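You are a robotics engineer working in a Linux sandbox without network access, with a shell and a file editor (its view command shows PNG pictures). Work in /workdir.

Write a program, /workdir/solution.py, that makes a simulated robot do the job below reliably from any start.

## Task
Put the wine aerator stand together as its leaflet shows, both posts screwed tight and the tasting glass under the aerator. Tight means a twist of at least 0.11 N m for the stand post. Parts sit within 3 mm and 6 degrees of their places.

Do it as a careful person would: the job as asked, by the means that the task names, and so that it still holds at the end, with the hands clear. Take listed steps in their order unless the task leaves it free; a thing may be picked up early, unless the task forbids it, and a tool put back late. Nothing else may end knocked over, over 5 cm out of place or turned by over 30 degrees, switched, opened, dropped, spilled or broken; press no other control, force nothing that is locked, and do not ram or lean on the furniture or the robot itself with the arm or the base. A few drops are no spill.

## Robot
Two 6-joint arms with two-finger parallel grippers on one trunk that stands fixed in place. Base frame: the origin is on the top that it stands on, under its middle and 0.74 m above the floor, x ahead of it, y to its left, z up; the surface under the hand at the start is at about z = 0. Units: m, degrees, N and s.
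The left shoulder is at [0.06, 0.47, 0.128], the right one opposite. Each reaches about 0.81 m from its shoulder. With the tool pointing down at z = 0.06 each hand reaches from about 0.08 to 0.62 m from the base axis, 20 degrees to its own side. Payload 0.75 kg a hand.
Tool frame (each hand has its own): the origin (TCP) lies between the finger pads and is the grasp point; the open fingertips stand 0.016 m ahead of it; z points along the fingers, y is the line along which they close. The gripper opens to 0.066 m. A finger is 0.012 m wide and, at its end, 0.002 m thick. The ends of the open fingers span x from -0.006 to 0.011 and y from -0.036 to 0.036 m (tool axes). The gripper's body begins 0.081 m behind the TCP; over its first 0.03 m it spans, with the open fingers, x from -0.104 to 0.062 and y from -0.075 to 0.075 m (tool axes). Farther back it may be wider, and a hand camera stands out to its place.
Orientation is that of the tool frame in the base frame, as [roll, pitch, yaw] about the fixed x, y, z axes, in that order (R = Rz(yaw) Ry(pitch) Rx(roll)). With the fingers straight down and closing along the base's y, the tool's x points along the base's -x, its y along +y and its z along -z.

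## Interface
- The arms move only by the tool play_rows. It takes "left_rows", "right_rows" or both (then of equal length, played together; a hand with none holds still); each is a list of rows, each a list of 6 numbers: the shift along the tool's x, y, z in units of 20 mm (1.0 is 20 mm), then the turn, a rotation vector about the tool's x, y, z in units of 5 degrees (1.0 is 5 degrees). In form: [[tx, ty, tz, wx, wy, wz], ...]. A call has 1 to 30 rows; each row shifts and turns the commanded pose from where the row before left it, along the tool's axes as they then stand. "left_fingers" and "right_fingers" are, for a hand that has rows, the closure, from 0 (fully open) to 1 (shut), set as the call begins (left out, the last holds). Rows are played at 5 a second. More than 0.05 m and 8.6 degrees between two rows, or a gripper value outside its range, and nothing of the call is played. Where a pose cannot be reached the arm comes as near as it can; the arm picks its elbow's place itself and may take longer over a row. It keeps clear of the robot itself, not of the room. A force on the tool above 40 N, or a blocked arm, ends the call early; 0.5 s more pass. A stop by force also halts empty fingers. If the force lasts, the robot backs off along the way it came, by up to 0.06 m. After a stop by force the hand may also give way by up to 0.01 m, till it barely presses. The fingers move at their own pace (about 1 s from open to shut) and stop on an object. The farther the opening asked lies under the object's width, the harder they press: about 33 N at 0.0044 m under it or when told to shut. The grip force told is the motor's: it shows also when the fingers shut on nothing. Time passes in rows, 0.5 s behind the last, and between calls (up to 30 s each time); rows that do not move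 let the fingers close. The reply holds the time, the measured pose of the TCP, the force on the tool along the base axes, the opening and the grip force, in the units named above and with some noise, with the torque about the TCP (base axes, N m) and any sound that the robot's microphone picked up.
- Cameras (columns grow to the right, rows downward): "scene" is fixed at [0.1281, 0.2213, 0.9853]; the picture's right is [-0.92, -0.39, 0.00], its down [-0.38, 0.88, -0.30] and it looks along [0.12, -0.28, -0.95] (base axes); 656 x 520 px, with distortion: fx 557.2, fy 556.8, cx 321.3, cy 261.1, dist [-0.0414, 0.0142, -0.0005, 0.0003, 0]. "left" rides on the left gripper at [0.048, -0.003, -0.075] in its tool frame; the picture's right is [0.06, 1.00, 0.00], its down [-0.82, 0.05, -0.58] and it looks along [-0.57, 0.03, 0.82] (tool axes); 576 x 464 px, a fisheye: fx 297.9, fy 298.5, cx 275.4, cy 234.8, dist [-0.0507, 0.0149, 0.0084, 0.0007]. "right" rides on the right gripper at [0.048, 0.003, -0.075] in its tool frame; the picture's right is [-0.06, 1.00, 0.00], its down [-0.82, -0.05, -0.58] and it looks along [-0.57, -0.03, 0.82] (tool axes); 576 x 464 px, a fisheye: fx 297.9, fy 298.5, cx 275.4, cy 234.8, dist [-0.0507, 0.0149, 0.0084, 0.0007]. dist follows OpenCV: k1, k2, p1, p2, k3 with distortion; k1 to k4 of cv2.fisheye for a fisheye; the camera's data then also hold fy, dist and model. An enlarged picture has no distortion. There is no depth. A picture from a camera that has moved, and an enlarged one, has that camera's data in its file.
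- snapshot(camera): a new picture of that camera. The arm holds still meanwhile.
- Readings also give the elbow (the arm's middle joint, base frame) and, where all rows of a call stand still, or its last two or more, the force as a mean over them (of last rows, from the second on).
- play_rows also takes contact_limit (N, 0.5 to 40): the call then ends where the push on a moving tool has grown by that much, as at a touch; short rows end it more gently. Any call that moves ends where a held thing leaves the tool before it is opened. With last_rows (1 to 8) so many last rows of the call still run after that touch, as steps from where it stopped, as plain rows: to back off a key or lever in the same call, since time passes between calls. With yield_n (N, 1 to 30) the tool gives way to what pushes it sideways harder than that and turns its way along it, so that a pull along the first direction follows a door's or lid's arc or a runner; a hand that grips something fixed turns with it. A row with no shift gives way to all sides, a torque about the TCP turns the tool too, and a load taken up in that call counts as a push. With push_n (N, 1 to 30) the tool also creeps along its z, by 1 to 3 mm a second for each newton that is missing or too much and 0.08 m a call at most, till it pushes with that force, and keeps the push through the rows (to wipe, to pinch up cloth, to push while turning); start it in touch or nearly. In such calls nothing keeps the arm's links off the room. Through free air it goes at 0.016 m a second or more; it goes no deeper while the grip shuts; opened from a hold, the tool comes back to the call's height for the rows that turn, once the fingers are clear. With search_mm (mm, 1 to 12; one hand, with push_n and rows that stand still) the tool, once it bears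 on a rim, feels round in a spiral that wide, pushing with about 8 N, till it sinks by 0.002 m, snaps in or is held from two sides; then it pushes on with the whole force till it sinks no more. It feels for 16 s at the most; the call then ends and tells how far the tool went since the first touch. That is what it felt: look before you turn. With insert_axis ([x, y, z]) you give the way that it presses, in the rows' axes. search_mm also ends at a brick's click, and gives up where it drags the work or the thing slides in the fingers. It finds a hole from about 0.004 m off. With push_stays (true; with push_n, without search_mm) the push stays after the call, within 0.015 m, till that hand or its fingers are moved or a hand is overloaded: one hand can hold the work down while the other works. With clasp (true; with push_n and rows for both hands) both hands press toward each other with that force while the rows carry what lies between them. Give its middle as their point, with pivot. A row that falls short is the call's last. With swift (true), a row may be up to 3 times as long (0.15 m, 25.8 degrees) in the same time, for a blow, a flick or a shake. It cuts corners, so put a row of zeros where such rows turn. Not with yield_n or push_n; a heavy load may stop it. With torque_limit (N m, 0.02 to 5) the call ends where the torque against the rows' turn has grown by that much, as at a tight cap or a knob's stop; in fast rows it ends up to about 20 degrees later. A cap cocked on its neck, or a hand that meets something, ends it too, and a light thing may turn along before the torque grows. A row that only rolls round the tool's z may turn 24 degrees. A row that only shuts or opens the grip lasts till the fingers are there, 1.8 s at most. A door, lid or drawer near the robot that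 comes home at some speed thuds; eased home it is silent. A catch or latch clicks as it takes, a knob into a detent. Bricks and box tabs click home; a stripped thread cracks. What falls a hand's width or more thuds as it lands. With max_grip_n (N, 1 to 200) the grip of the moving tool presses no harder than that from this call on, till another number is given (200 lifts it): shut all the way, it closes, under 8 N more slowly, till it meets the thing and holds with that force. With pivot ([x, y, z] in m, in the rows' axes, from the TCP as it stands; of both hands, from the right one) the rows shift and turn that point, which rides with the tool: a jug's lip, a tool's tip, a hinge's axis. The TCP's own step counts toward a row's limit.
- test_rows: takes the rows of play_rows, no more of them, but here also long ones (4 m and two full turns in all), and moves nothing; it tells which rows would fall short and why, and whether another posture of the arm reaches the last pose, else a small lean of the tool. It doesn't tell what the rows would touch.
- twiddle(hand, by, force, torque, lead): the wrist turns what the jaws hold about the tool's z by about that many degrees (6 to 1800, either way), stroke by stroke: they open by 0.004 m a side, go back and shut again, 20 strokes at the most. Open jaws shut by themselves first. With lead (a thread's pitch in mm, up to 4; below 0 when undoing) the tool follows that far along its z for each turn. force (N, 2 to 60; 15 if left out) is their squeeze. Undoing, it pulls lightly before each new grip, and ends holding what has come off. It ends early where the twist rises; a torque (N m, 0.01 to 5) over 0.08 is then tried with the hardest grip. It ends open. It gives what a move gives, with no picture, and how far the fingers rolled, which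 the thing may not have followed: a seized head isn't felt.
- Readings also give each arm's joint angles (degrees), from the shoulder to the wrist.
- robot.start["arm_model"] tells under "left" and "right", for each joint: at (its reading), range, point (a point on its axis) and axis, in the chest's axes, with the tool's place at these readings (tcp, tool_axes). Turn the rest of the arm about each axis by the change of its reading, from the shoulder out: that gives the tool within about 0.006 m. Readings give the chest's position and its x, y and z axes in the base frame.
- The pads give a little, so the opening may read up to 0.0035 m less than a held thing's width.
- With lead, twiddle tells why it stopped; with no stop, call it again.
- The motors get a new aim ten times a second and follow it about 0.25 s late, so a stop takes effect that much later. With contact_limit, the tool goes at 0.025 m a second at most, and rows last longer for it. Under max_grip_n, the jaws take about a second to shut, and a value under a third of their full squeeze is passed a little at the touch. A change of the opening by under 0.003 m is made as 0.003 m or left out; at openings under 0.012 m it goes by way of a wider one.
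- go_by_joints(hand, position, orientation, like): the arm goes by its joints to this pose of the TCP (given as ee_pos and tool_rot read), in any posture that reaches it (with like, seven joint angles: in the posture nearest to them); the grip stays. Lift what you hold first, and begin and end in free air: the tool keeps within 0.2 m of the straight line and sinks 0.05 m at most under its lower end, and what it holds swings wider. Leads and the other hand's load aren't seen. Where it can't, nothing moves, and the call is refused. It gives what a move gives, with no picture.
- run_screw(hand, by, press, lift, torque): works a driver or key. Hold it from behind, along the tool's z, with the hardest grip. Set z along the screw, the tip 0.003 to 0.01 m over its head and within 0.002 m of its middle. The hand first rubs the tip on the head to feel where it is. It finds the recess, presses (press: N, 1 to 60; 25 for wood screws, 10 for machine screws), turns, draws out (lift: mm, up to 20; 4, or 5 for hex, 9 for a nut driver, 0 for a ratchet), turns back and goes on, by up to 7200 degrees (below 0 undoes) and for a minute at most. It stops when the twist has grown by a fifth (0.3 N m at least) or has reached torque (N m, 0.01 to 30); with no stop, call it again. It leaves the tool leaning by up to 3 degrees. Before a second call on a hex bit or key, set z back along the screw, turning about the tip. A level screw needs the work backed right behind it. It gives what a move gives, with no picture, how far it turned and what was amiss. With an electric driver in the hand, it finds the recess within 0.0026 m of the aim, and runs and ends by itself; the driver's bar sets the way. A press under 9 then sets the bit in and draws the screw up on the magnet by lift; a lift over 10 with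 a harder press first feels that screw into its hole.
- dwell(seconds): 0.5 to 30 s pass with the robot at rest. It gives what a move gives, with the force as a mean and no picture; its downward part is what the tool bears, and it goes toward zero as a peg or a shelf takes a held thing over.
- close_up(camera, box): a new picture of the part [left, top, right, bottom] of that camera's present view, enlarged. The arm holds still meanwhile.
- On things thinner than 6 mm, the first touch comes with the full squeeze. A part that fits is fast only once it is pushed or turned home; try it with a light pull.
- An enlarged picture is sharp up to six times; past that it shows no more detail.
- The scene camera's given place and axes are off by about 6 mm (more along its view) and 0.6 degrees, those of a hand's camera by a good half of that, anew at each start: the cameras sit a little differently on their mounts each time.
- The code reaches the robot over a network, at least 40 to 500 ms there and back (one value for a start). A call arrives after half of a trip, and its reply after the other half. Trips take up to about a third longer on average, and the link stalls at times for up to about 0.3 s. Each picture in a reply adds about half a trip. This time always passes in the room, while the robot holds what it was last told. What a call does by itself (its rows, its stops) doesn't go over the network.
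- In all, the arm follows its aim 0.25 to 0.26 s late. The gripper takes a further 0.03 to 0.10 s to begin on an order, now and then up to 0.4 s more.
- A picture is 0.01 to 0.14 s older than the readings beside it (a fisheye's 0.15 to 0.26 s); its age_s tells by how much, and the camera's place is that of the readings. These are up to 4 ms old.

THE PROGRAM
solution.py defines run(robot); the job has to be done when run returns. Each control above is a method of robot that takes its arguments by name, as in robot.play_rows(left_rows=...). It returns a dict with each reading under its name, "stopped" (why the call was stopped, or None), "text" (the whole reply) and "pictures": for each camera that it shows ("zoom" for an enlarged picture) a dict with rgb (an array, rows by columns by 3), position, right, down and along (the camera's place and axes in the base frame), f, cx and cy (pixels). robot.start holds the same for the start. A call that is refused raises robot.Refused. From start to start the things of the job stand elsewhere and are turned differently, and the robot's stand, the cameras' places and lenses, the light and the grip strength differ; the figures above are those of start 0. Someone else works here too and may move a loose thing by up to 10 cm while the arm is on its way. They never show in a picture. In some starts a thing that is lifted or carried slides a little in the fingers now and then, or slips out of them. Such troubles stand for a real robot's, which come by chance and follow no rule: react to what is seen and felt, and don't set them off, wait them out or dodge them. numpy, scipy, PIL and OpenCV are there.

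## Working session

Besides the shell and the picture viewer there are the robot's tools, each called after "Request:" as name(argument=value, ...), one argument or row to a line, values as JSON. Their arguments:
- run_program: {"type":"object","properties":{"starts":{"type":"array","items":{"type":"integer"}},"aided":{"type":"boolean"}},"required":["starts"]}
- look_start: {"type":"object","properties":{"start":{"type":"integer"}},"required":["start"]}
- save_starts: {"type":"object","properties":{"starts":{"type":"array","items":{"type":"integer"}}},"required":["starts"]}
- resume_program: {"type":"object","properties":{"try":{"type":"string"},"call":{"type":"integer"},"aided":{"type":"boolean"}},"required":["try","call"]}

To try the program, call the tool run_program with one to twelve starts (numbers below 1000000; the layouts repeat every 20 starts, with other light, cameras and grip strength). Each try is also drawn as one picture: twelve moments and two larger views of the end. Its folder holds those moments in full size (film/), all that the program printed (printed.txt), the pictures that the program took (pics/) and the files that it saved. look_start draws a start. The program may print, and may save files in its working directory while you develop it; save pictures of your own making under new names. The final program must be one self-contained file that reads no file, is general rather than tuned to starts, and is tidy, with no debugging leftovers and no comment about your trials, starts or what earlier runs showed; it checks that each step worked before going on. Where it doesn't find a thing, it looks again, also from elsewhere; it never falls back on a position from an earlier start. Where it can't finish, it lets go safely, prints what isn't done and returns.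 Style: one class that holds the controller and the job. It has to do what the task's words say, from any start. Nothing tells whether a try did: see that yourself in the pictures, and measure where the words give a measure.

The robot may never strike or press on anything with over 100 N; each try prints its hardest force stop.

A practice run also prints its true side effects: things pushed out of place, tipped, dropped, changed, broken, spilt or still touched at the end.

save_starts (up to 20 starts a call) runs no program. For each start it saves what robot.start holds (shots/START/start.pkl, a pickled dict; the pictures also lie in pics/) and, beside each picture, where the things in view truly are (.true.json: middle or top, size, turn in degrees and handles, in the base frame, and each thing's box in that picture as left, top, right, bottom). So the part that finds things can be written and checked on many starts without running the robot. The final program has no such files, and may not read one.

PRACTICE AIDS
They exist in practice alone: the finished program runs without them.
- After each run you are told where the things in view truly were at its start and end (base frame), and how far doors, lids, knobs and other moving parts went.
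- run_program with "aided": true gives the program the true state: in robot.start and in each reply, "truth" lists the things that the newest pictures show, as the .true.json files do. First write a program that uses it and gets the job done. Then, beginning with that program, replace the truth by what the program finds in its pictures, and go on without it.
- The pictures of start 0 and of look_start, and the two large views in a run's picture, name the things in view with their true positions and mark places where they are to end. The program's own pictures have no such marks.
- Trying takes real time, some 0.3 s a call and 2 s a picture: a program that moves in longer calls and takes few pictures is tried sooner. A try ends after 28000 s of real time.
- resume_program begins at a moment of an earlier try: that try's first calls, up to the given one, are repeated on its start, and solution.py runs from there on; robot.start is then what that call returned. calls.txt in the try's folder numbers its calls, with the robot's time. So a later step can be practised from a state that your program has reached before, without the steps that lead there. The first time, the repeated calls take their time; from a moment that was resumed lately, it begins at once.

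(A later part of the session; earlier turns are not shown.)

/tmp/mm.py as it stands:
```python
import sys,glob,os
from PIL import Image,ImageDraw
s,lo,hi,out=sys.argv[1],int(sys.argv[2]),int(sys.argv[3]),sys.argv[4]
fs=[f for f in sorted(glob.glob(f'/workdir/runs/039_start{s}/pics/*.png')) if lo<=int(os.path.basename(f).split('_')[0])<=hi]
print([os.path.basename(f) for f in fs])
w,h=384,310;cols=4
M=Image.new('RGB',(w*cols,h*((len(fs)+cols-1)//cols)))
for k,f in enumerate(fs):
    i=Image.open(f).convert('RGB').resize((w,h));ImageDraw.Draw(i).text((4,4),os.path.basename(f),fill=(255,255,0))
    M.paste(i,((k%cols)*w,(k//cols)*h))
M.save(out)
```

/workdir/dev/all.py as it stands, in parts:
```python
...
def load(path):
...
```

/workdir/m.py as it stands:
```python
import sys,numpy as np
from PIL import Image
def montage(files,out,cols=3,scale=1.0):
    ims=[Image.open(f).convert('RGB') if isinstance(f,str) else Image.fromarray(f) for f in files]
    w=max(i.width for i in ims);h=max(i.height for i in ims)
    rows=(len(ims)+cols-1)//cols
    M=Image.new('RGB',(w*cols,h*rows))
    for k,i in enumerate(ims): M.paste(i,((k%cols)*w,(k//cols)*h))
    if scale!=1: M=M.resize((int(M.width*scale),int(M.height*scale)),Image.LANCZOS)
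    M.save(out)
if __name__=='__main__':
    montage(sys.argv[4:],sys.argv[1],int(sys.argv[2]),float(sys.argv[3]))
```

View /tmp/a112.png

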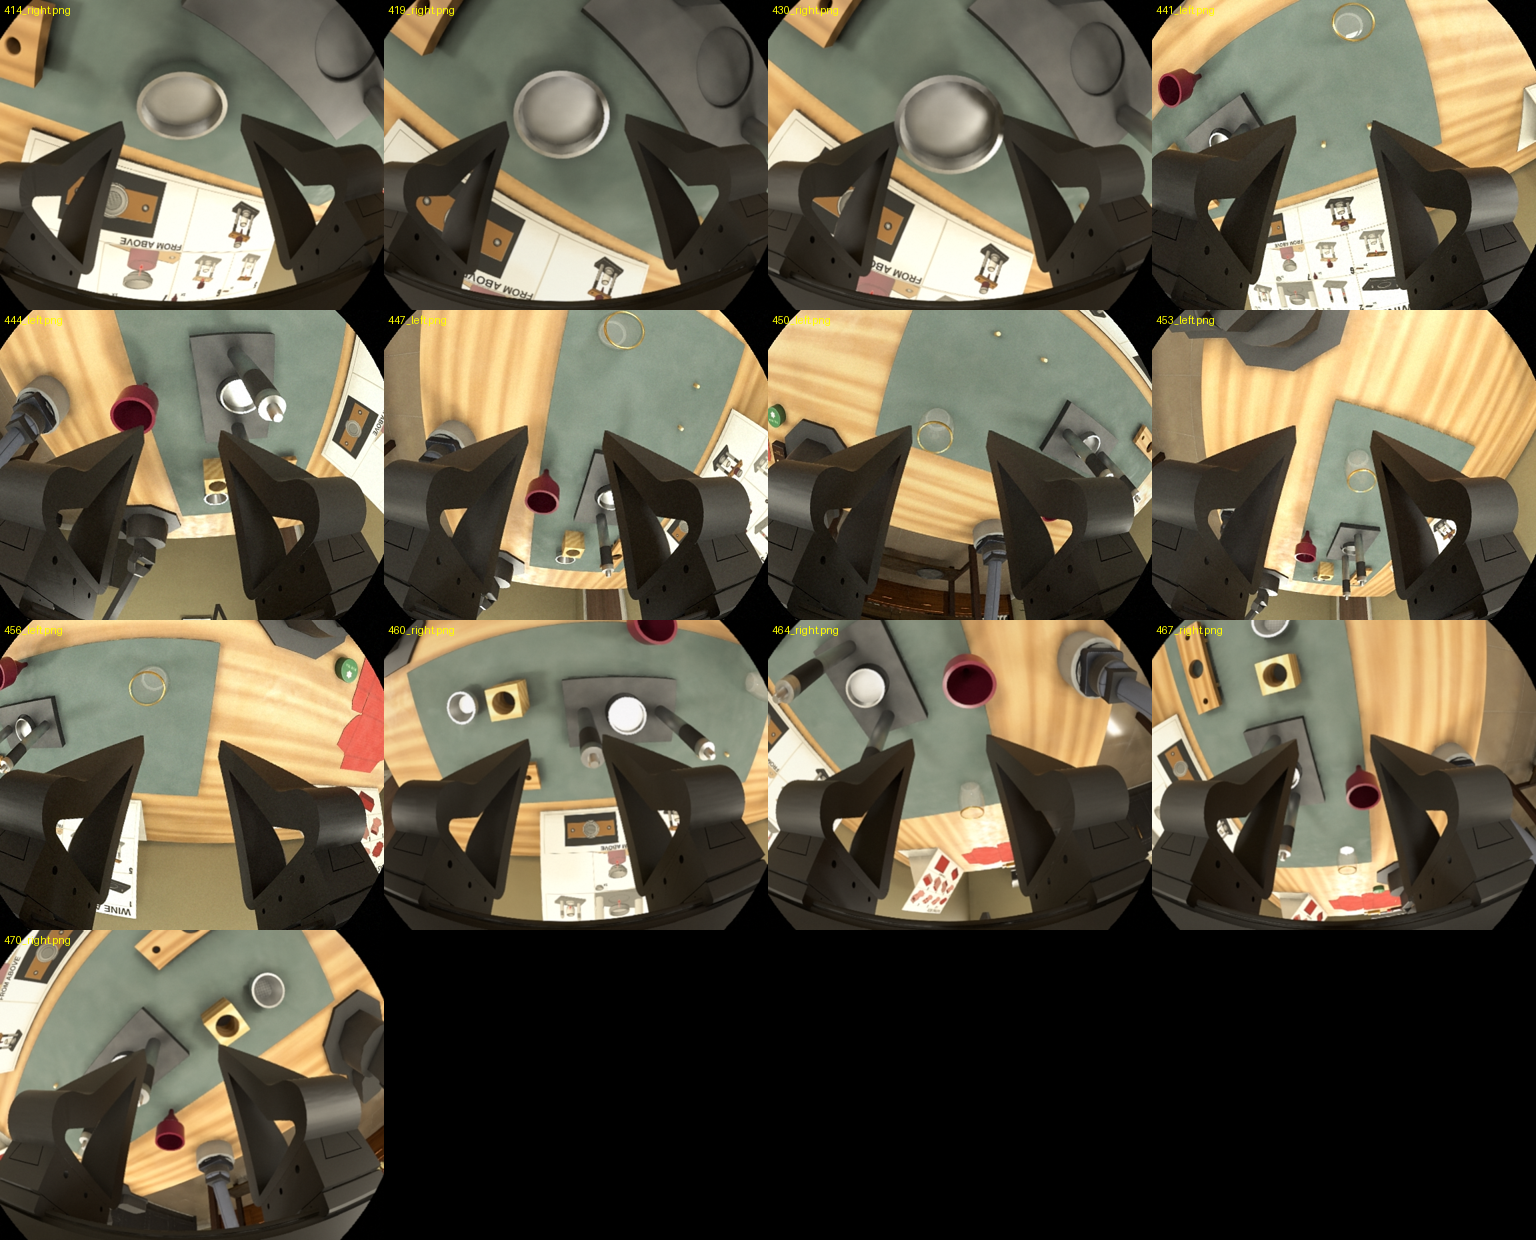

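```bash
cd /workdir; sed -n 356,800p src/60_controller.py; cat src/70_run.py
```

```text
    def search(self, views):
        """Finds the missing things in the views, with a closer look at whatever only might be one of them."""
        for name, found in self.identify(views).items():
            for candidate in found[:2]:
                if name not in self.things and candidate.score > 0.17:
                    spot = middle(make_thing(name.split()[-1], candidate.pose))
                    views = views + self.inspect(self.free_arm(spot), spot, 3, 0.14)
                    self.identify(views)

    def take_stock(self):
        """Calibrates the arms on the board and finds everything on it."""
        views = self.survey()
        self.calibrate(views, 0.02)
        self.calibrate(views, 0)
        self.search(views)
        self.calibrate(views, 0)
        for name in list(self.things)[1:]:
            self.track(self.things[name], views, 0.001, 0.001, 0 if is_plumb(self.things[name].pose) else 1)
        self.holders = [(thing.shape, thing.pose) for thing in self.things.values() if thing.kind in ("post", "bridge")]

    def look_again(self):
        """Goes over the work area anew: confirms what is known, and searches for what is not."""
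        views = [self.locate(view) for view in self.survey()]
        if "base" in self.things and not self.track_stand(views, 0.003):
            self.lose("base")
        for name in sorted(set(self.things) - {"board", "base", *self.placed[:-1]}):
            thing = self.things[name]
            if any(thing is arm.held for arm in self.arms):
                continue
            seen = self.track(thing, views, 0.003, 0.001, 0 if is_plumb(thing.pose) else 3)
            if name in self.placed and not (seen and self.is_seated(name, 0.001)):
                self.placed.remove(name)
            if not seen:
                self.lose(name)
        self.search(views)

    # ------------------------------------------------------------ handling

    def seat(self, name):
        support, height = SEATS[name]
        across = {"first post": self.first_stud, "second post": -self.first_stud}.get(name, 0)
        return self.things[support].pose @ frame((0, across, height))

    def in_seat(self, name):
        return inverse(self.seat(name)) @ self.things[name].pose

    def is_seated(self, name, margin=0.0):
        """Whether a part, as last seen, sits in its seat."""
        thing, pose = self.things[name], self.in_seat(name)
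        gauge = pose[:3, 3] if thing.kind == "post" else middle(thing, pose)
        self.say('SEAT', name, np.r_[gauge[:2], pose[2, 3]] * 1e3, tilt_of(pose), np.degrees(np.arctan2(pose[1, 0], pose[0, 0])))  # DBG
        across, up, tilt = LIMITS.get(thing.kind, (0.005, 0.003, 3))
        return np.hypot(*gauge[:2]) < across + margin and -0.005 < pose[2, 3] < up + margin and tilt_of(pose) < tilt \
            and (thing.shape.round or abs(pose[1, 0]) < 0.05)

    def take_over(self, arm):
        for other in self.arms:
            if other is not arm:
                self.park(other)

    def pick(self, arm, name, tool):
        """Takes up a thing with the tool at about this pose, and lifts it free."""
        thing = self.things[name]
        grip = inverse(tool) @ thing.pose
        self.take_over(arm)
        self.set_gap(arm, opening_for(thing))
        self.travel(arm, joints_for(arm, backed_off(thing, thing.pose, tool)))
        tilt = 0 if thing.shape.round and is_plumb(thing.pose) else 2
        if not self.track(thing, [self.look(arm)], 0.003, 0.0003, tilt):
            raise self.lose(name)
        tool, bodies = thing.pose @ inverse(grip), self.obstacles(but=[thing])
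        if np.isinf(grasp_costs(arm, thing, thing.pose, tool[None], bodies)[0]):
            raise RuntimeError(f"the {name} cannot be taken that way")
        self.settle(arm, backed_off(thing, thing.pose, tool), PAD, 0.0012, 0.003)
        self.slide(arm, tool, 0.008)
        self.settle(arm, tool, PAD, 0.001, 0.0012)
        self.say('at grasp', mm(difference(self.tool(arm), tool)))  # DBG
        self.set_gap(arm, 0)
        self.say('gap', arm.gap)  # DBG
        if not has_hold(arm, thing):
            self.set_gap(arm, opening_for(thing))
            self.slide(arm, backed_off(thing, thing.pose, tool), 0.008)
            raise self.lose(name)
        height = clearing(thing, thing.pose, bodies)
        arm.held, arm.grip = thing, inverse(self.tool(arm)) @ thing.pose
        arm.grip[1, 3] -= apply(arm.grip, (0, 0, HOLDS[thing.kind][1]))[1]
        self.slide(arm, raised(self.tool(arm), height), 0.008)
        if not self.track_held(arm, self.look(arm)):
            raise RuntimeError(f"the {name} cannot be made out in the fingers")

    def carry(self, arm, poses):
        """Takes the held thing to above the handiest of these poses; returns that one, turned as the thing will be."""
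        self.take_over(arm)
        thing, bodies = arm.held, self.obstacles(but=[arm.held])
        options = [pose @ symmetries(thing.shape) for pose in poses]
        costs = np.array([grasp_costs(arm, thing, turns[0], turns @ inverse(arm.grip), bodies) for turns in options])
        choices = [options[index][costs[index].argmin()] for index in cheapest(costs.min(1), 4)]
        if not choices:
            raise RuntimeError(f"the {thing.kind} cannot be set down the way it is held")
        above = [raised(pose @ inverse(arm.grip), clearing(thing, pose, bodies)) for pose in choices]
        return choices[self.travel(arm, *joints_for(arm, np.array(above)))]

    def offset(self, arm, goal):
        """How far the held thing's foot is from where the tool's goal puts it."""
        return (self.tool(arm) @ arm.grip - goal @ arm.grip)[:3, 3]

    def line_up(self, arm, goal, height):
        """Brings the held thing plumb over its goal. It comes down in even steps, so that no joint has to turn back."""
        for _ in range(4):
            for extra in (0.009, 0.006, 0.003, 0):
                self.slide(arm, raised(goal, height + extra))
                self.say('  line', self.offset(arm, goal) * 1e3)  # DBG
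            if np.hypot(*self.offset(arm, goal)[:2]) < HOLDS[arm.held.kind][3]:
                return

    def lower(self, arm, goal):
        """Lets the held thing down in small steps, until it bears."""
        height = self.offset(arm, goal)[2]
        arm.pressing = True
        for aim in np.linspace(height, -0.003, int(height / 0.003) + 3)[1:]:
            self.slide(arm, raised(goal, aim))
            before, height = height, self.offset(arm, goal)[2]
            self.say('  lower', round(aim * 1e3, 1), self.offset(arm, goal) * 1e3)  # DBG
            if height > aim + 0.0035 and height > before - 0.001:
                return

    def put(self, arm, name):
        """Sets the held part into its seat, and lets go of it once it is seen to sit there."""
        def sight():
            view = self.look(arm)
            if not self.track_stand([view]) and not arm.pressing:
                raise self.lose("base")
            if support != "base":
                self.track(self.things[support], [view], 0.001, 0, 0)
            if not self.track_held(arm, view):
                raise RuntimeError(f"the {name} cannot be made out in the fingers")
            return self.seat(name) @ turn @ inverse(arm.grip)

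        def has_room():
            costs = grasp_costs(arm, arm.held, goal @ arm.grip, goal[None], self.obstacles(but=[arm.held]), -0.0005)
            return np.isfinite(costs[0]) and step_sizes(np.array([grip, arm.grip]))[0] < 0.015

        support, depth, goal = SEATS[name][0], HOLDS[arm.held.kind][2], None
        for _ in range(14):
            if goal is None or not has_room():
                grip = arm.grip
                turn = inverse(self.seat(name)) @ self.carry(arm, [self.seat(name)])
                goal = sight()
            if has_room():
                self.slide(arm, raised(goal, depth + 0.012), 0.008)
                goal = sight()
            if has_room():
                self.line_up(arm, goal, depth + 0.002)
                self.lower(arm, goal)
                goal = sight()
                if self.is_seated(name):
                    break
                self.slide(arm, raised(self.tool(arm), max(depth + 0.008 - self.offset(arm, goal)[2], 0.006)), 0.008)
                arm.pressing = False
        else:
            raise RuntimeError(f"the {name} does not go into its seat")
        self.let_go(arm)
        thing, views, tilt = self.things[name], [self.look(arm)], 1.5
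        if name == "glass":
            views += self.inspect(arm, middle(thing), 2, 0.11)
            thing.pose, tilt = levelled(thing.pose, middle(thing)), 0
        self.track_stand(views)
        if not self.track(thing, views, 0.0015, 0.0007, tilt):
            raise self.lose(name)

    def set_down(self, arm, poses):
        """Rests the held thing at one of these poses, and sees how it stays."""
        thing, pose = arm.held, self.carry(arm, poses)
        self.track_held(arm, self.look(arm))
        goal = pose @ inverse(arm.grip)
        self.settle(arm, raised(goal, HOLDS[thing.kind][2] + 0.005), arm.grip[:3, 3], 0.0015)
        self.lower(arm, goal)
        self.let_go(arm)
        expected = frame((middle(thing) - middle(thing, pose)) * (1, 1, 0)) @ pose
        if not self.track(thing, [self.look(arm)], 0.003, 0.001, 0 if is_plumb(pose) else 4, expected):
            self.lose(self.due())

    def let_go(self, arm):
        """Eases off, opens the fingers and draws them back."""
        thing = arm.held
        self.follow(arm, [arm.joints], 0.008)
        thing.pose = self.tool(arm) @ arm.grip
        self.set_gap(arm, opening_for(thing))
        arm.held, arm.pressing = None, False
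        self.slide(arm, backed_off(thing, thing.pose, self.tool(arm)), 0.008)

    def resting_places(self, thing):
        poses = spare_poses(thing, self.things["board"], self.obstacles(but=[thing]) + self.holders)
        if thing.kind == "aerator" and "block" in self.things:
            poses.append(raised(self.things["block"].pose, 0.002))
        return poses

    def shove(self, thing):
        """Pushes a thing out of a place that is too tight to take it from."""
        bodies = self.obstacles(but=[thing])
        ways = [(gain, arm, tools) for arm in self.arms for gain, tools in shoves(arm, thing, bodies)]
        if ways:
            _, arm, tools = max(ways, key=lambda way: way[0])
            self.say('SHOVE', arm.side, tools[1:3, :3, 3])  # DBG
            self.take_over(arm)
            self.set_gap(arm, 0)
            self.travel(arm, joints_for(arm, tools[0]))
            self.look(arm)
            for tool in tools:
                self.slide(arm, tool, 0.006)

    def fetch(self, name):
        """Takes up a part for its seat or, where no grasp suits both ends, moves it to a place from which one does."""
        thing = self.things[name]
        bodies, unrest = self.obstacles(but=[thing]), int(np.clip(self.setbacks - 1, 0, 4))
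        here, there = (grasp_table(self.arms, thing, pose, bodies, unrest) for pose in (thing.pose, self.seat(name)))
        (stop, side, hold), cost = first_leg([here, there])
        if unrest or cost > here.costs.min() + there.costs.min() + 3.2:
            stops = [grasp_table(self.arms, thing, pose, bodies, unrest) for pose in self.resting_places(thing)]
            (stop, side, hold), cost = first_leg([here, *stops, there])
        self.say('PLAN', name, 'LR'[side], 180 - tilt_of(holds_of(thing)[0][hold]), cost, stop is there or (stop.pose[:3, 3], tilt_of(stop.pose)))  # DBG
        if np.isinf(cost):
            if self.setbacks:
                self.shove(thing)
            self.lose(name)
            raise RuntimeError(f"no hand can take the {name} to its place")
        self.pick(self.arms[side], name, here.tools[side, hold])
        if stop is not there:
            self.set_down(self.arms[side], [stop.pose])

    # ------------------------------------------------------------ screwing

    def twist(self, arm, degrees, sink):
        """Rolls the tool the tightening way while it sinks. Returns the torque that the wrist is left with."""
        count = int(degrees / 8) + 1
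        reply = self.play(arm, [[0.0, 0.0, sink / 0.02 / count, 0.0, 0.0, degrees / 5 / count]] * count)
        arm.slack[5] = FRICTION[5]
        if reply["stopped"]:
            arm.slack = np.zeros(6)
            raise RuntimeError(f"the {arm.side} hand was stopped while turning: {reply['stopped']}")
        return -float(np.dot(reply[f"{arm.side}_ft_torque"], self.tool(arm)[:3, 2]))

    def stroke(self, arm, end, friction):
        """Turns the gripped post until the wrist is at its end. Tells whether the post got tight on the way."""
        twists = [0.0, 0.0]
        while arm.joints[5] < end - 0.1 and np.mean(twists[-3:]) < TIGHT and min(twists[-6:]) < 0.1:
            stiff = twists[-1] > 0.1
            degrees = min(10 if stiff else 30, np.degrees(end - arm.joints[5]))
            twists.append(self.twist(arm, degrees, 0.001 if stiff else PITCH * degrees / 360) - friction)
        self.say('stroke', friction, np.array(twists[2:]))  # DBG
        return np.mean(twists[-3:]) > TIGHT or min(twists[-6:]) > 0.1 and np.mean(twists[-6:]) > 0.13

    def screw(self, name):
        """Screws down a post that stands on its stud, stroke by stroke, with the wrist's axis on the post's."""
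        def grasp():
            return tool_pose(apply(post.pose, (0, 0, SCREW_HEIGHT)))

        def sight():
            view = self.look(arm)
            if not self.track_stand([view], 0.003):
                raise self.lose("base")
            if not self.track(post, [view], 0.001, 0.002, 0.3, self.seat(name)):
                raise self.lose(name)

        post = self.things[name]
        arm = self.free_arm(post.pose[:3, 3])
        rolls = [roll for roll in np.radians(np.arange(-145, 146, 5)) if in_range(rolled(arm, grasp(), roll))]
        if not rolls:
            raise RuntimeError(f"no hand reaches over the {name}")
        self.set_gap(arm, opening_for(post))
        self.travel(arm, rolled(arm, backed_off(post, post.pose, grasp()), rolls[0] + 0.5))
        sight()
        self.slide(arm, true_tool(arm, rolled(arm, grasp(), rolls[0] + 0.5)), 0.008)
        friction = np.mean([self.twist(arm, 10, 0) for _ in range(5)])
        tight_strokes = 0
        for _ in range(10):
            self.follow(arm, [rolled(arm, grasp(), rolls[0])], 0.04)
            sight()
            if tight_strokes >= (1 if self.in_seat(name)[2, 3] < 0.0023 else 2):
                break
            self.settle(arm, true_tool(arm, rolled(arm, grasp(), rolls[0])), PAD * (0, 0, 1), 0.0008, 0.004)
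            self.set_gap(arm, 0)
            tight_strokes += has_hold(arm, post) and self.stroke(arm, rolls[-1], friction)
            self.set_gap(arm, opening_for(post))
        self.follow(arm, [rolled(arm, grasp(), rolls[0] + 0.5)], 0.04)
        self.slide(arm, backed_off(post, post.pose, self.tool(arm)), 0.008)
        if not tight_strokes or not self.is_seated(name):
            raise RuntimeError(f"the {name} does not get tight")
        post.pose = self.seat(name)

    # ------------------------------------------------------------ the job

    def advance(self):
        """Does the next thing that the leaflet asks for, or first looks for what is missing."""
        if not self.holders:
            return self.take_stock()
        self.searched = bool(set(self.missing()) - {"block"}) and not self.searched
        if self.searched:
            return self.look_again()
        name = self.due()
        for needed in "base", name:
            if needed not in self.things:
                raise RuntimeError(f"the {needed} is nowhere to be seen")
        if not self.first_stud:
            self.first_stud = -np.copysign(POST_Y, self.in_seat(name)[1, 3])
        if not self.is_seated(name) and not any(arm.held for arm in self.arms):
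            self.fetch(name)
        for arm in self.arms:
            if arm.held:
                self.put(arm, name)
        if name in self.things and self.is_seated(name):
            if self.things[name].kind == "post":
                self.screw(name)
            self.placed.append(name)
            self.setbacks = 0

    def unload(self, arm, anywhere):
        """Leaves the held part in its seat or on a free patch; it is kept while the base is being searched for."""
        thing, has_base = arm.held, "base" in self.things
        thing.pose = self.tool(arm) @ arm.grip
        if has_base and self.is_seated(self.due()):
            return self.let_go(arm)
        if anywhere:
            self.lower(arm, grounded(thing.shape, thing.pose, self.known("board", "base")) @ inverse(arm.grip))
            return self.let_go(arm)
        for _ in range(2 if has_base else 6):
            lifted = joints_for(arm, raised(self.tool(arm), 0.018))
            if in_range(lifted):
                self.follow(arm, [lifted], 0.008)
            arm.pressing = False
        if has_base:
            self.track_held(arm, self.look(arm))
            self.set_down(arm, self.resting_places(thing))

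    def clear_hands(self, anywhere):
        for arm in sorted(self.arms, key=lambda arm: not arm.held):
            self.play(arm, [[0.0] * 6] * 3)
            if arm.held and arm.gap < 0.006:
                arm.held, arm.pressing = None, False
                self.lose(self.due())
            if arm.held:
                self.unload(arm, anywhere)
            if not arm.held and arm.gap < 0.03:
                self.set_gap(arm, 0.04)
            self.park(arm)

    def attempt(self, step, *arguments):
        """Runs a step, and tells whether it went through."""
        try:
            step(*arguments)
        except (RuntimeError, self.robot.Refused) as error:
            self.trouble = error
            self.say('TROUBLE', error)  # DBG
            return False
        return True

    def recover(self):
        """Brings the hands out of the way. If a held part finds no proper place, it is rested on what is below it."""
        self.setbacks += 1
        return any(self.attempt(self.clear_hands, anywhere) for anywhere in (False, False, True, True))

    def check_stand(self):
        """Looks the stand over from several sides, and strikes out the parts that are not seen in their seats."""
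        centre = apply(self.things["base"].pose, (0, 0, 0.09))
        views = self.inspect(self.free_arm(centre), centre, 3, 0.17)
        self.track_stand(views)
        self.placed = [name for name in self.placed
                       if self.track(self.things[name], views, 0.001, 0.001, 1) and self.is_seated(name, 0.001)]

    def work(self):
        self.things["board"] = make_thing("board", find_board(make_view(self.robot.start["pictures"]["scene"])).pose)
        for _ in range(32):
            if not self.due() or not (self.attempt(self.advance) or self.recover()):
                break
        if not self.due() and self.attempt(self.check_stand):
            self.trouble = "seen out of place at the last look"
        self.recover()
        if any(arm.held for arm in self.arms):
            self.attempt(self.clear_hands, True)
        undone = [name for name in SEATS if name not in self.placed]
        print(f"Not done: {', '.join(undone)} ({self.trouble})." if undone else "The stand is put together.")


def run(robot):
    StandAssembler(robot).work()
```

```bash
cd /workdir; python3 /tmp/mm.py 112 473 584 /tmp/b112.png
```

```text
['473_right.png', '476_right.png', '483_left.png', '493_right.png', '501_right.png', '505_right.png', '508_right.png', '518_right.png', '523_right.png', '530_left.png', '539_left.png', '544_left.png', '557_left.png', '563_right.png', '576_right.png', '581_right.png', '584_right.png']
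```

View /tmp/b112.png

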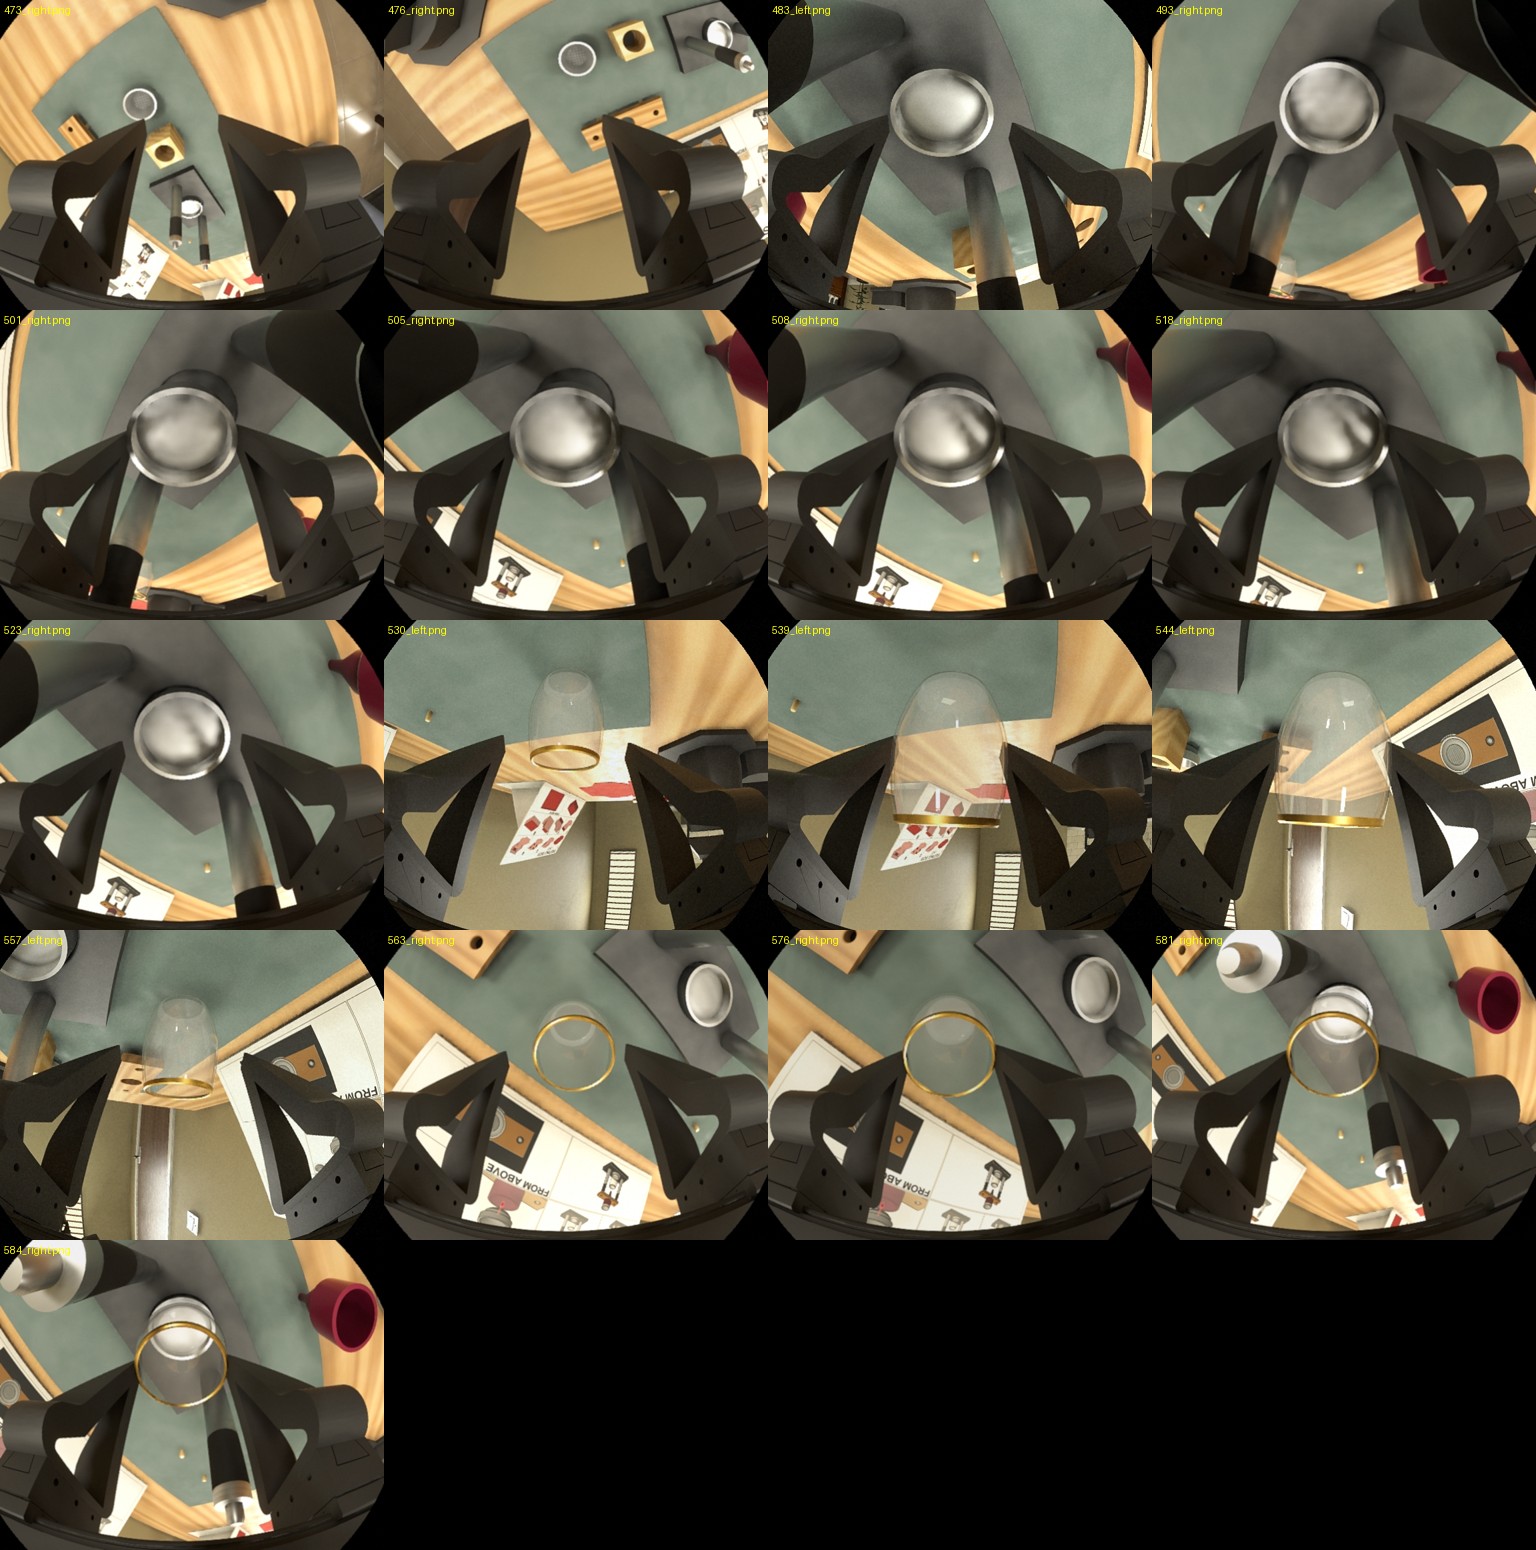

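View /tmp/a113.png

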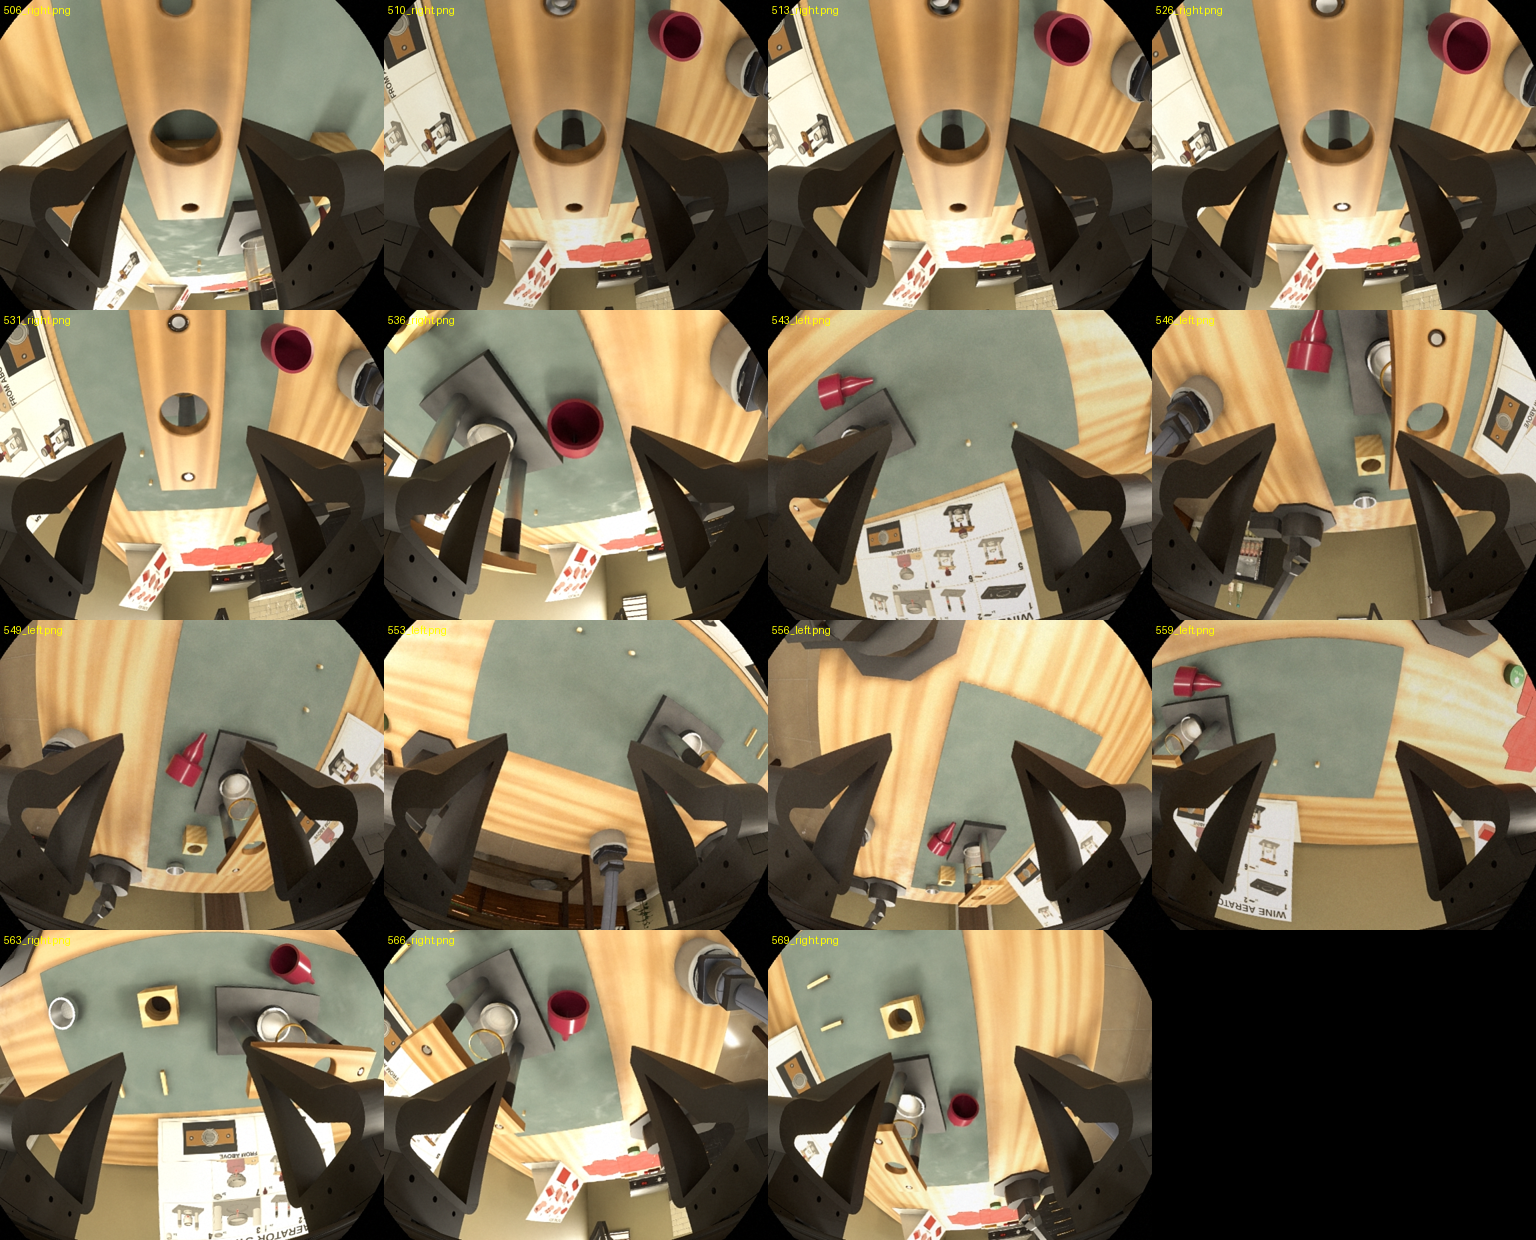

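View /tmp/a120.png

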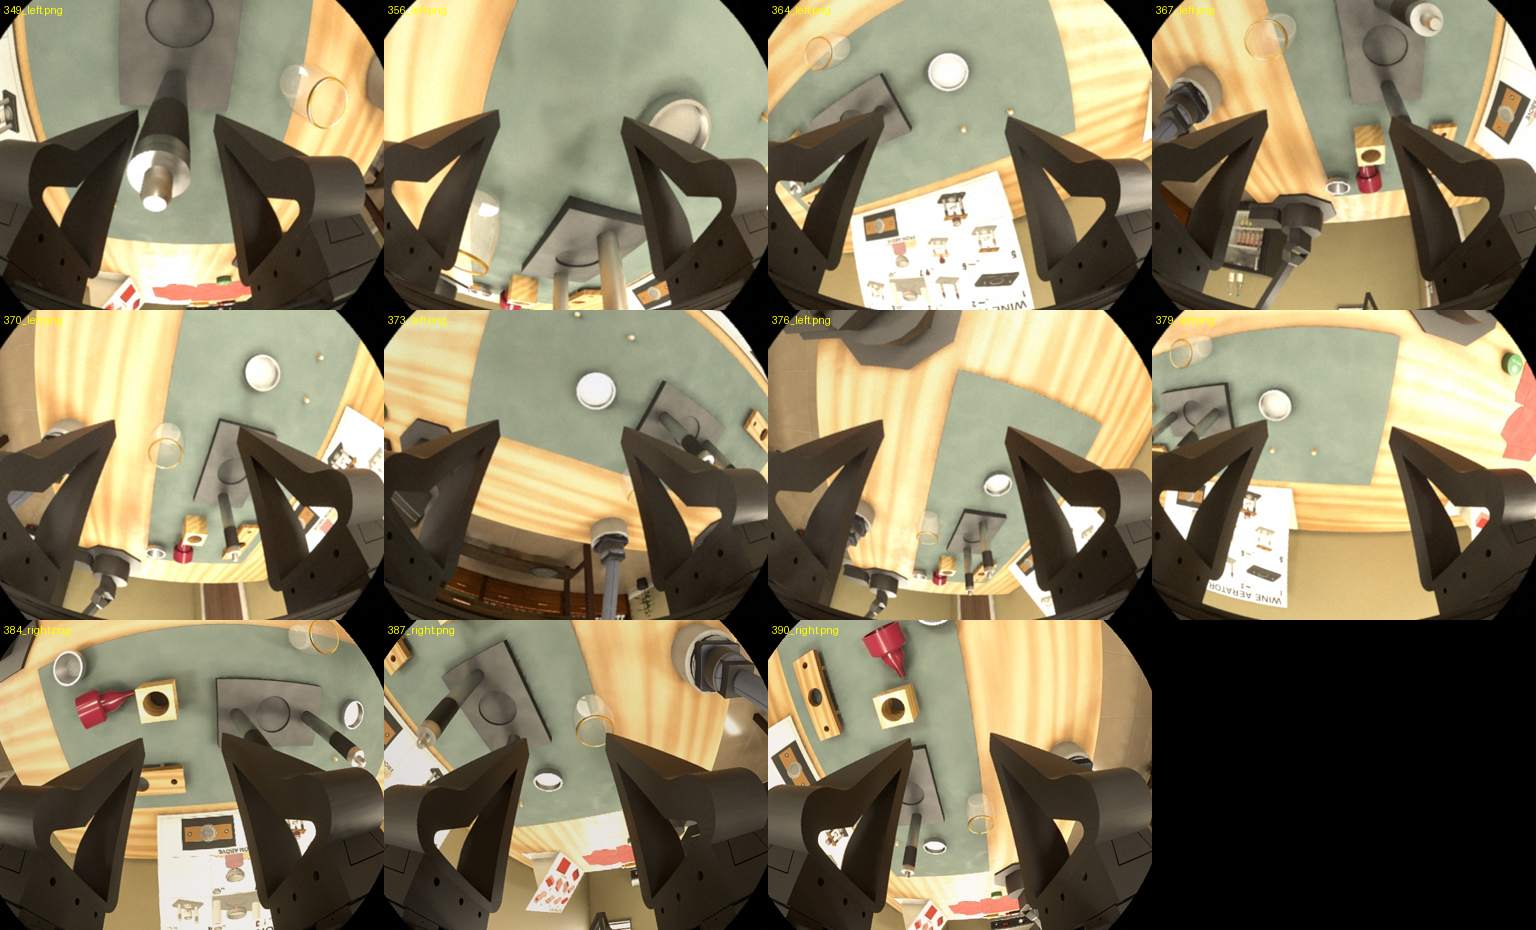

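View /tmp/b120.png

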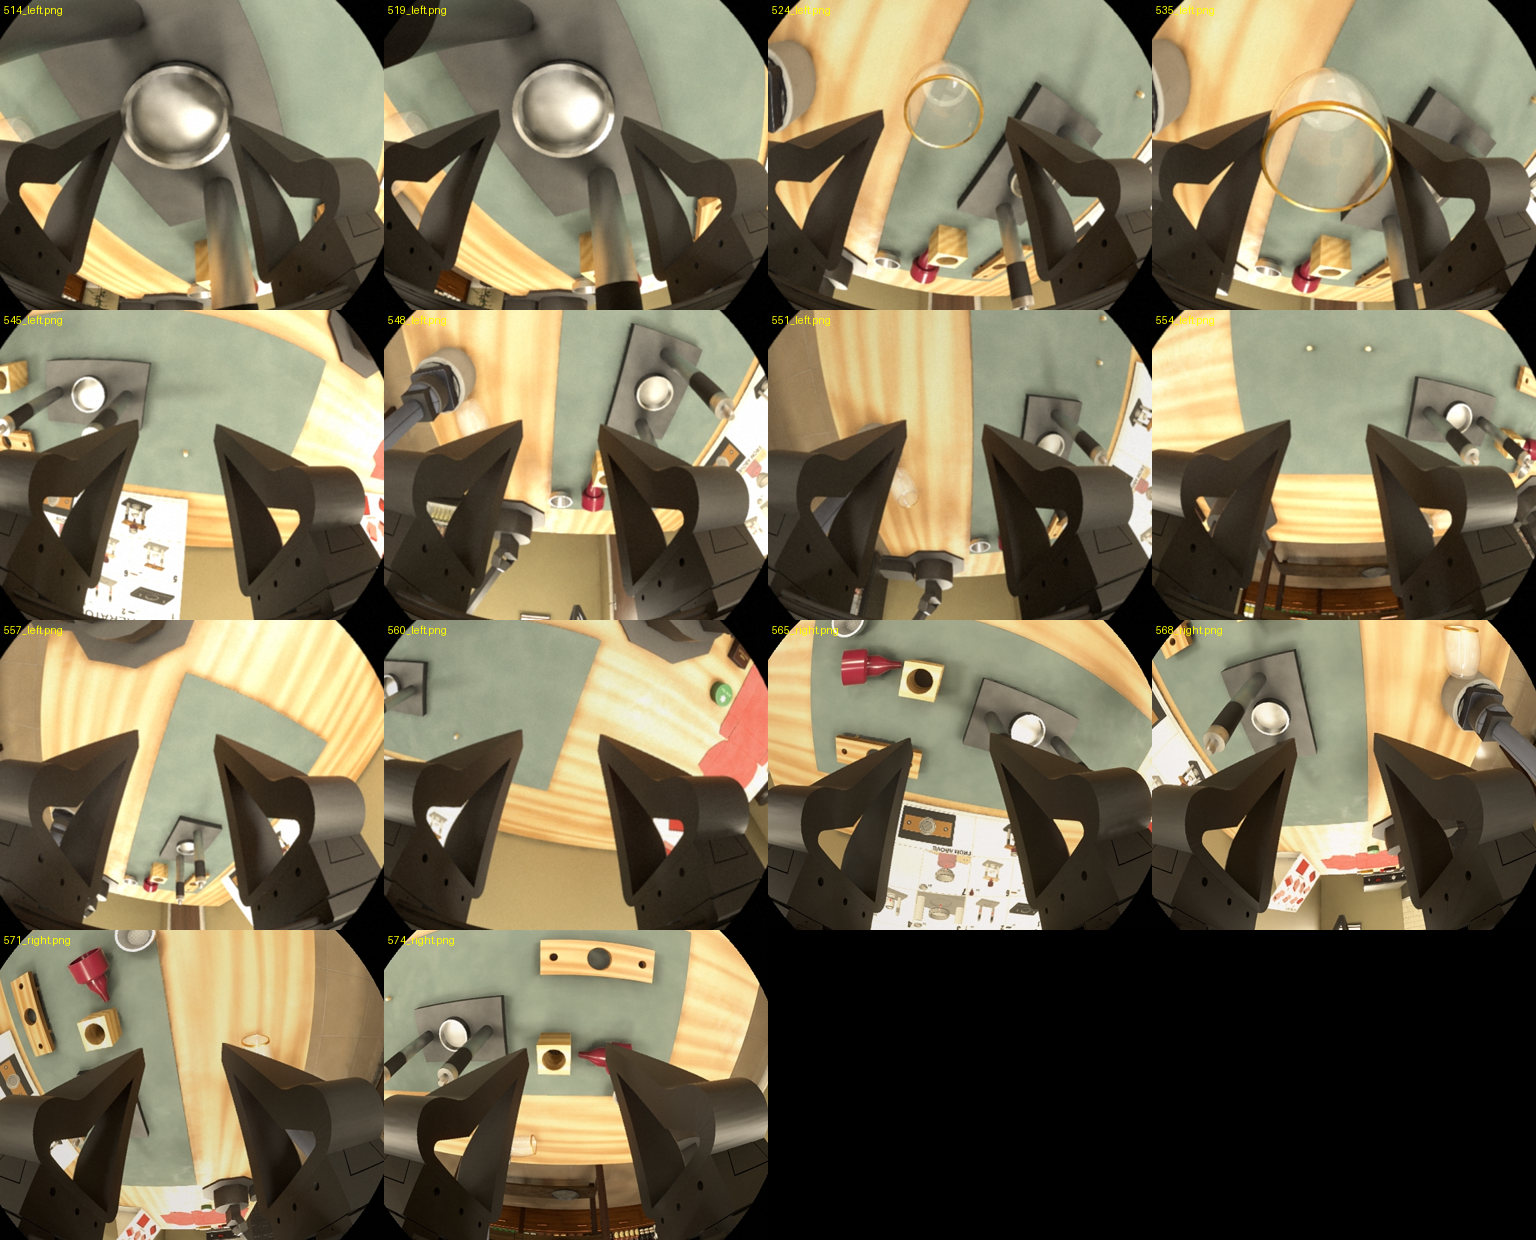

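View /tmp/a128.png

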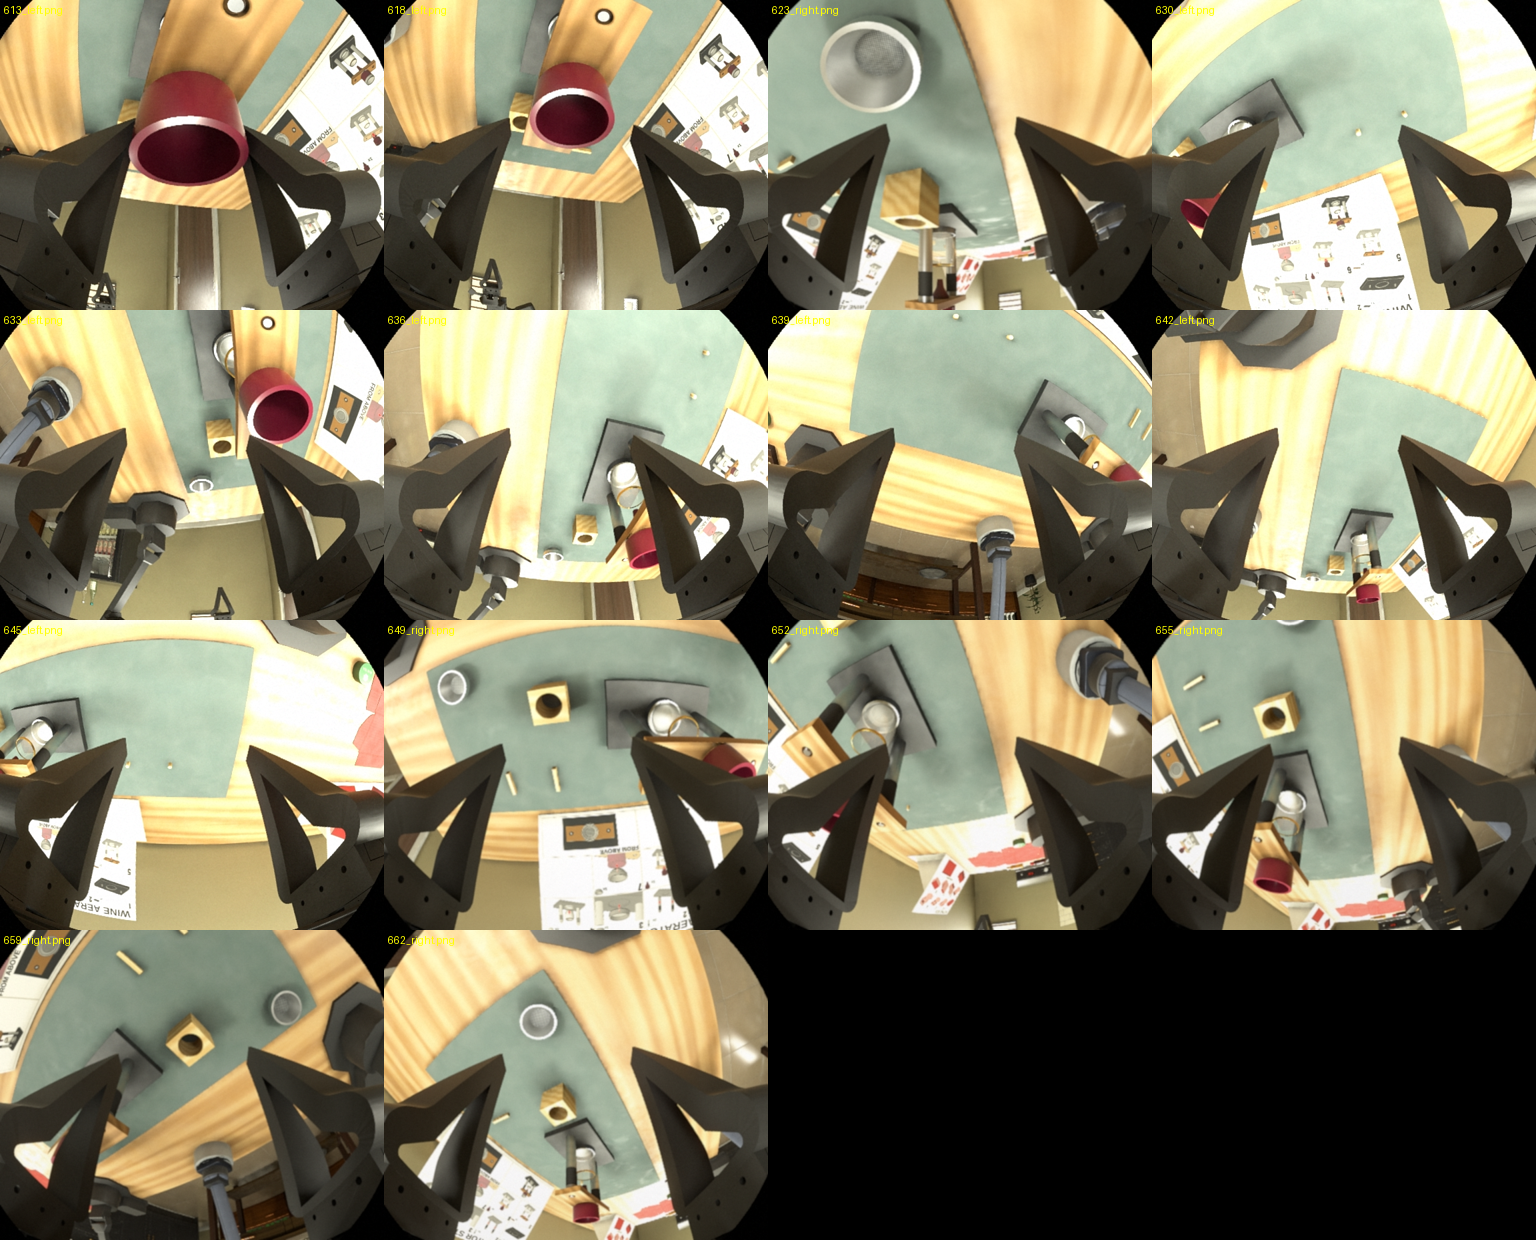

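```bash
cd /workdir; P=runs/039_start113/pics; python3 m.py /tmp/c113.png 3 0.9 $P/482_left.png $P/488_left.png $P/513_right.png $P/526_right.png $P/531_right.png $P/536_right.png $P/007_left.png $P/031_right.png $P/566_right.png; python3 - <<'E'
import json
for n in ('526_right','531_right','536_right','566_right'):
    d=json.load(open(f'/workdir/runs/039_start113/pics/{n}.json'));print(n,d.get('position'),d.get('along'))
E
```

```text
526_right [0.3147, -0.0595, 0.2436] [0.0833, 0.7399, -0.6676]
531_right [0.3144, -0.0666, 0.2861] [0.0848, 0.7443, -0.6625]
536_right [0.1727, -0.1111, 0.1859] [0.3376, 0.7781, -0.5298]
566_right [0.1836, -0.0974, 0.2801] [0.2522, 0.7467, -0.6154]
```

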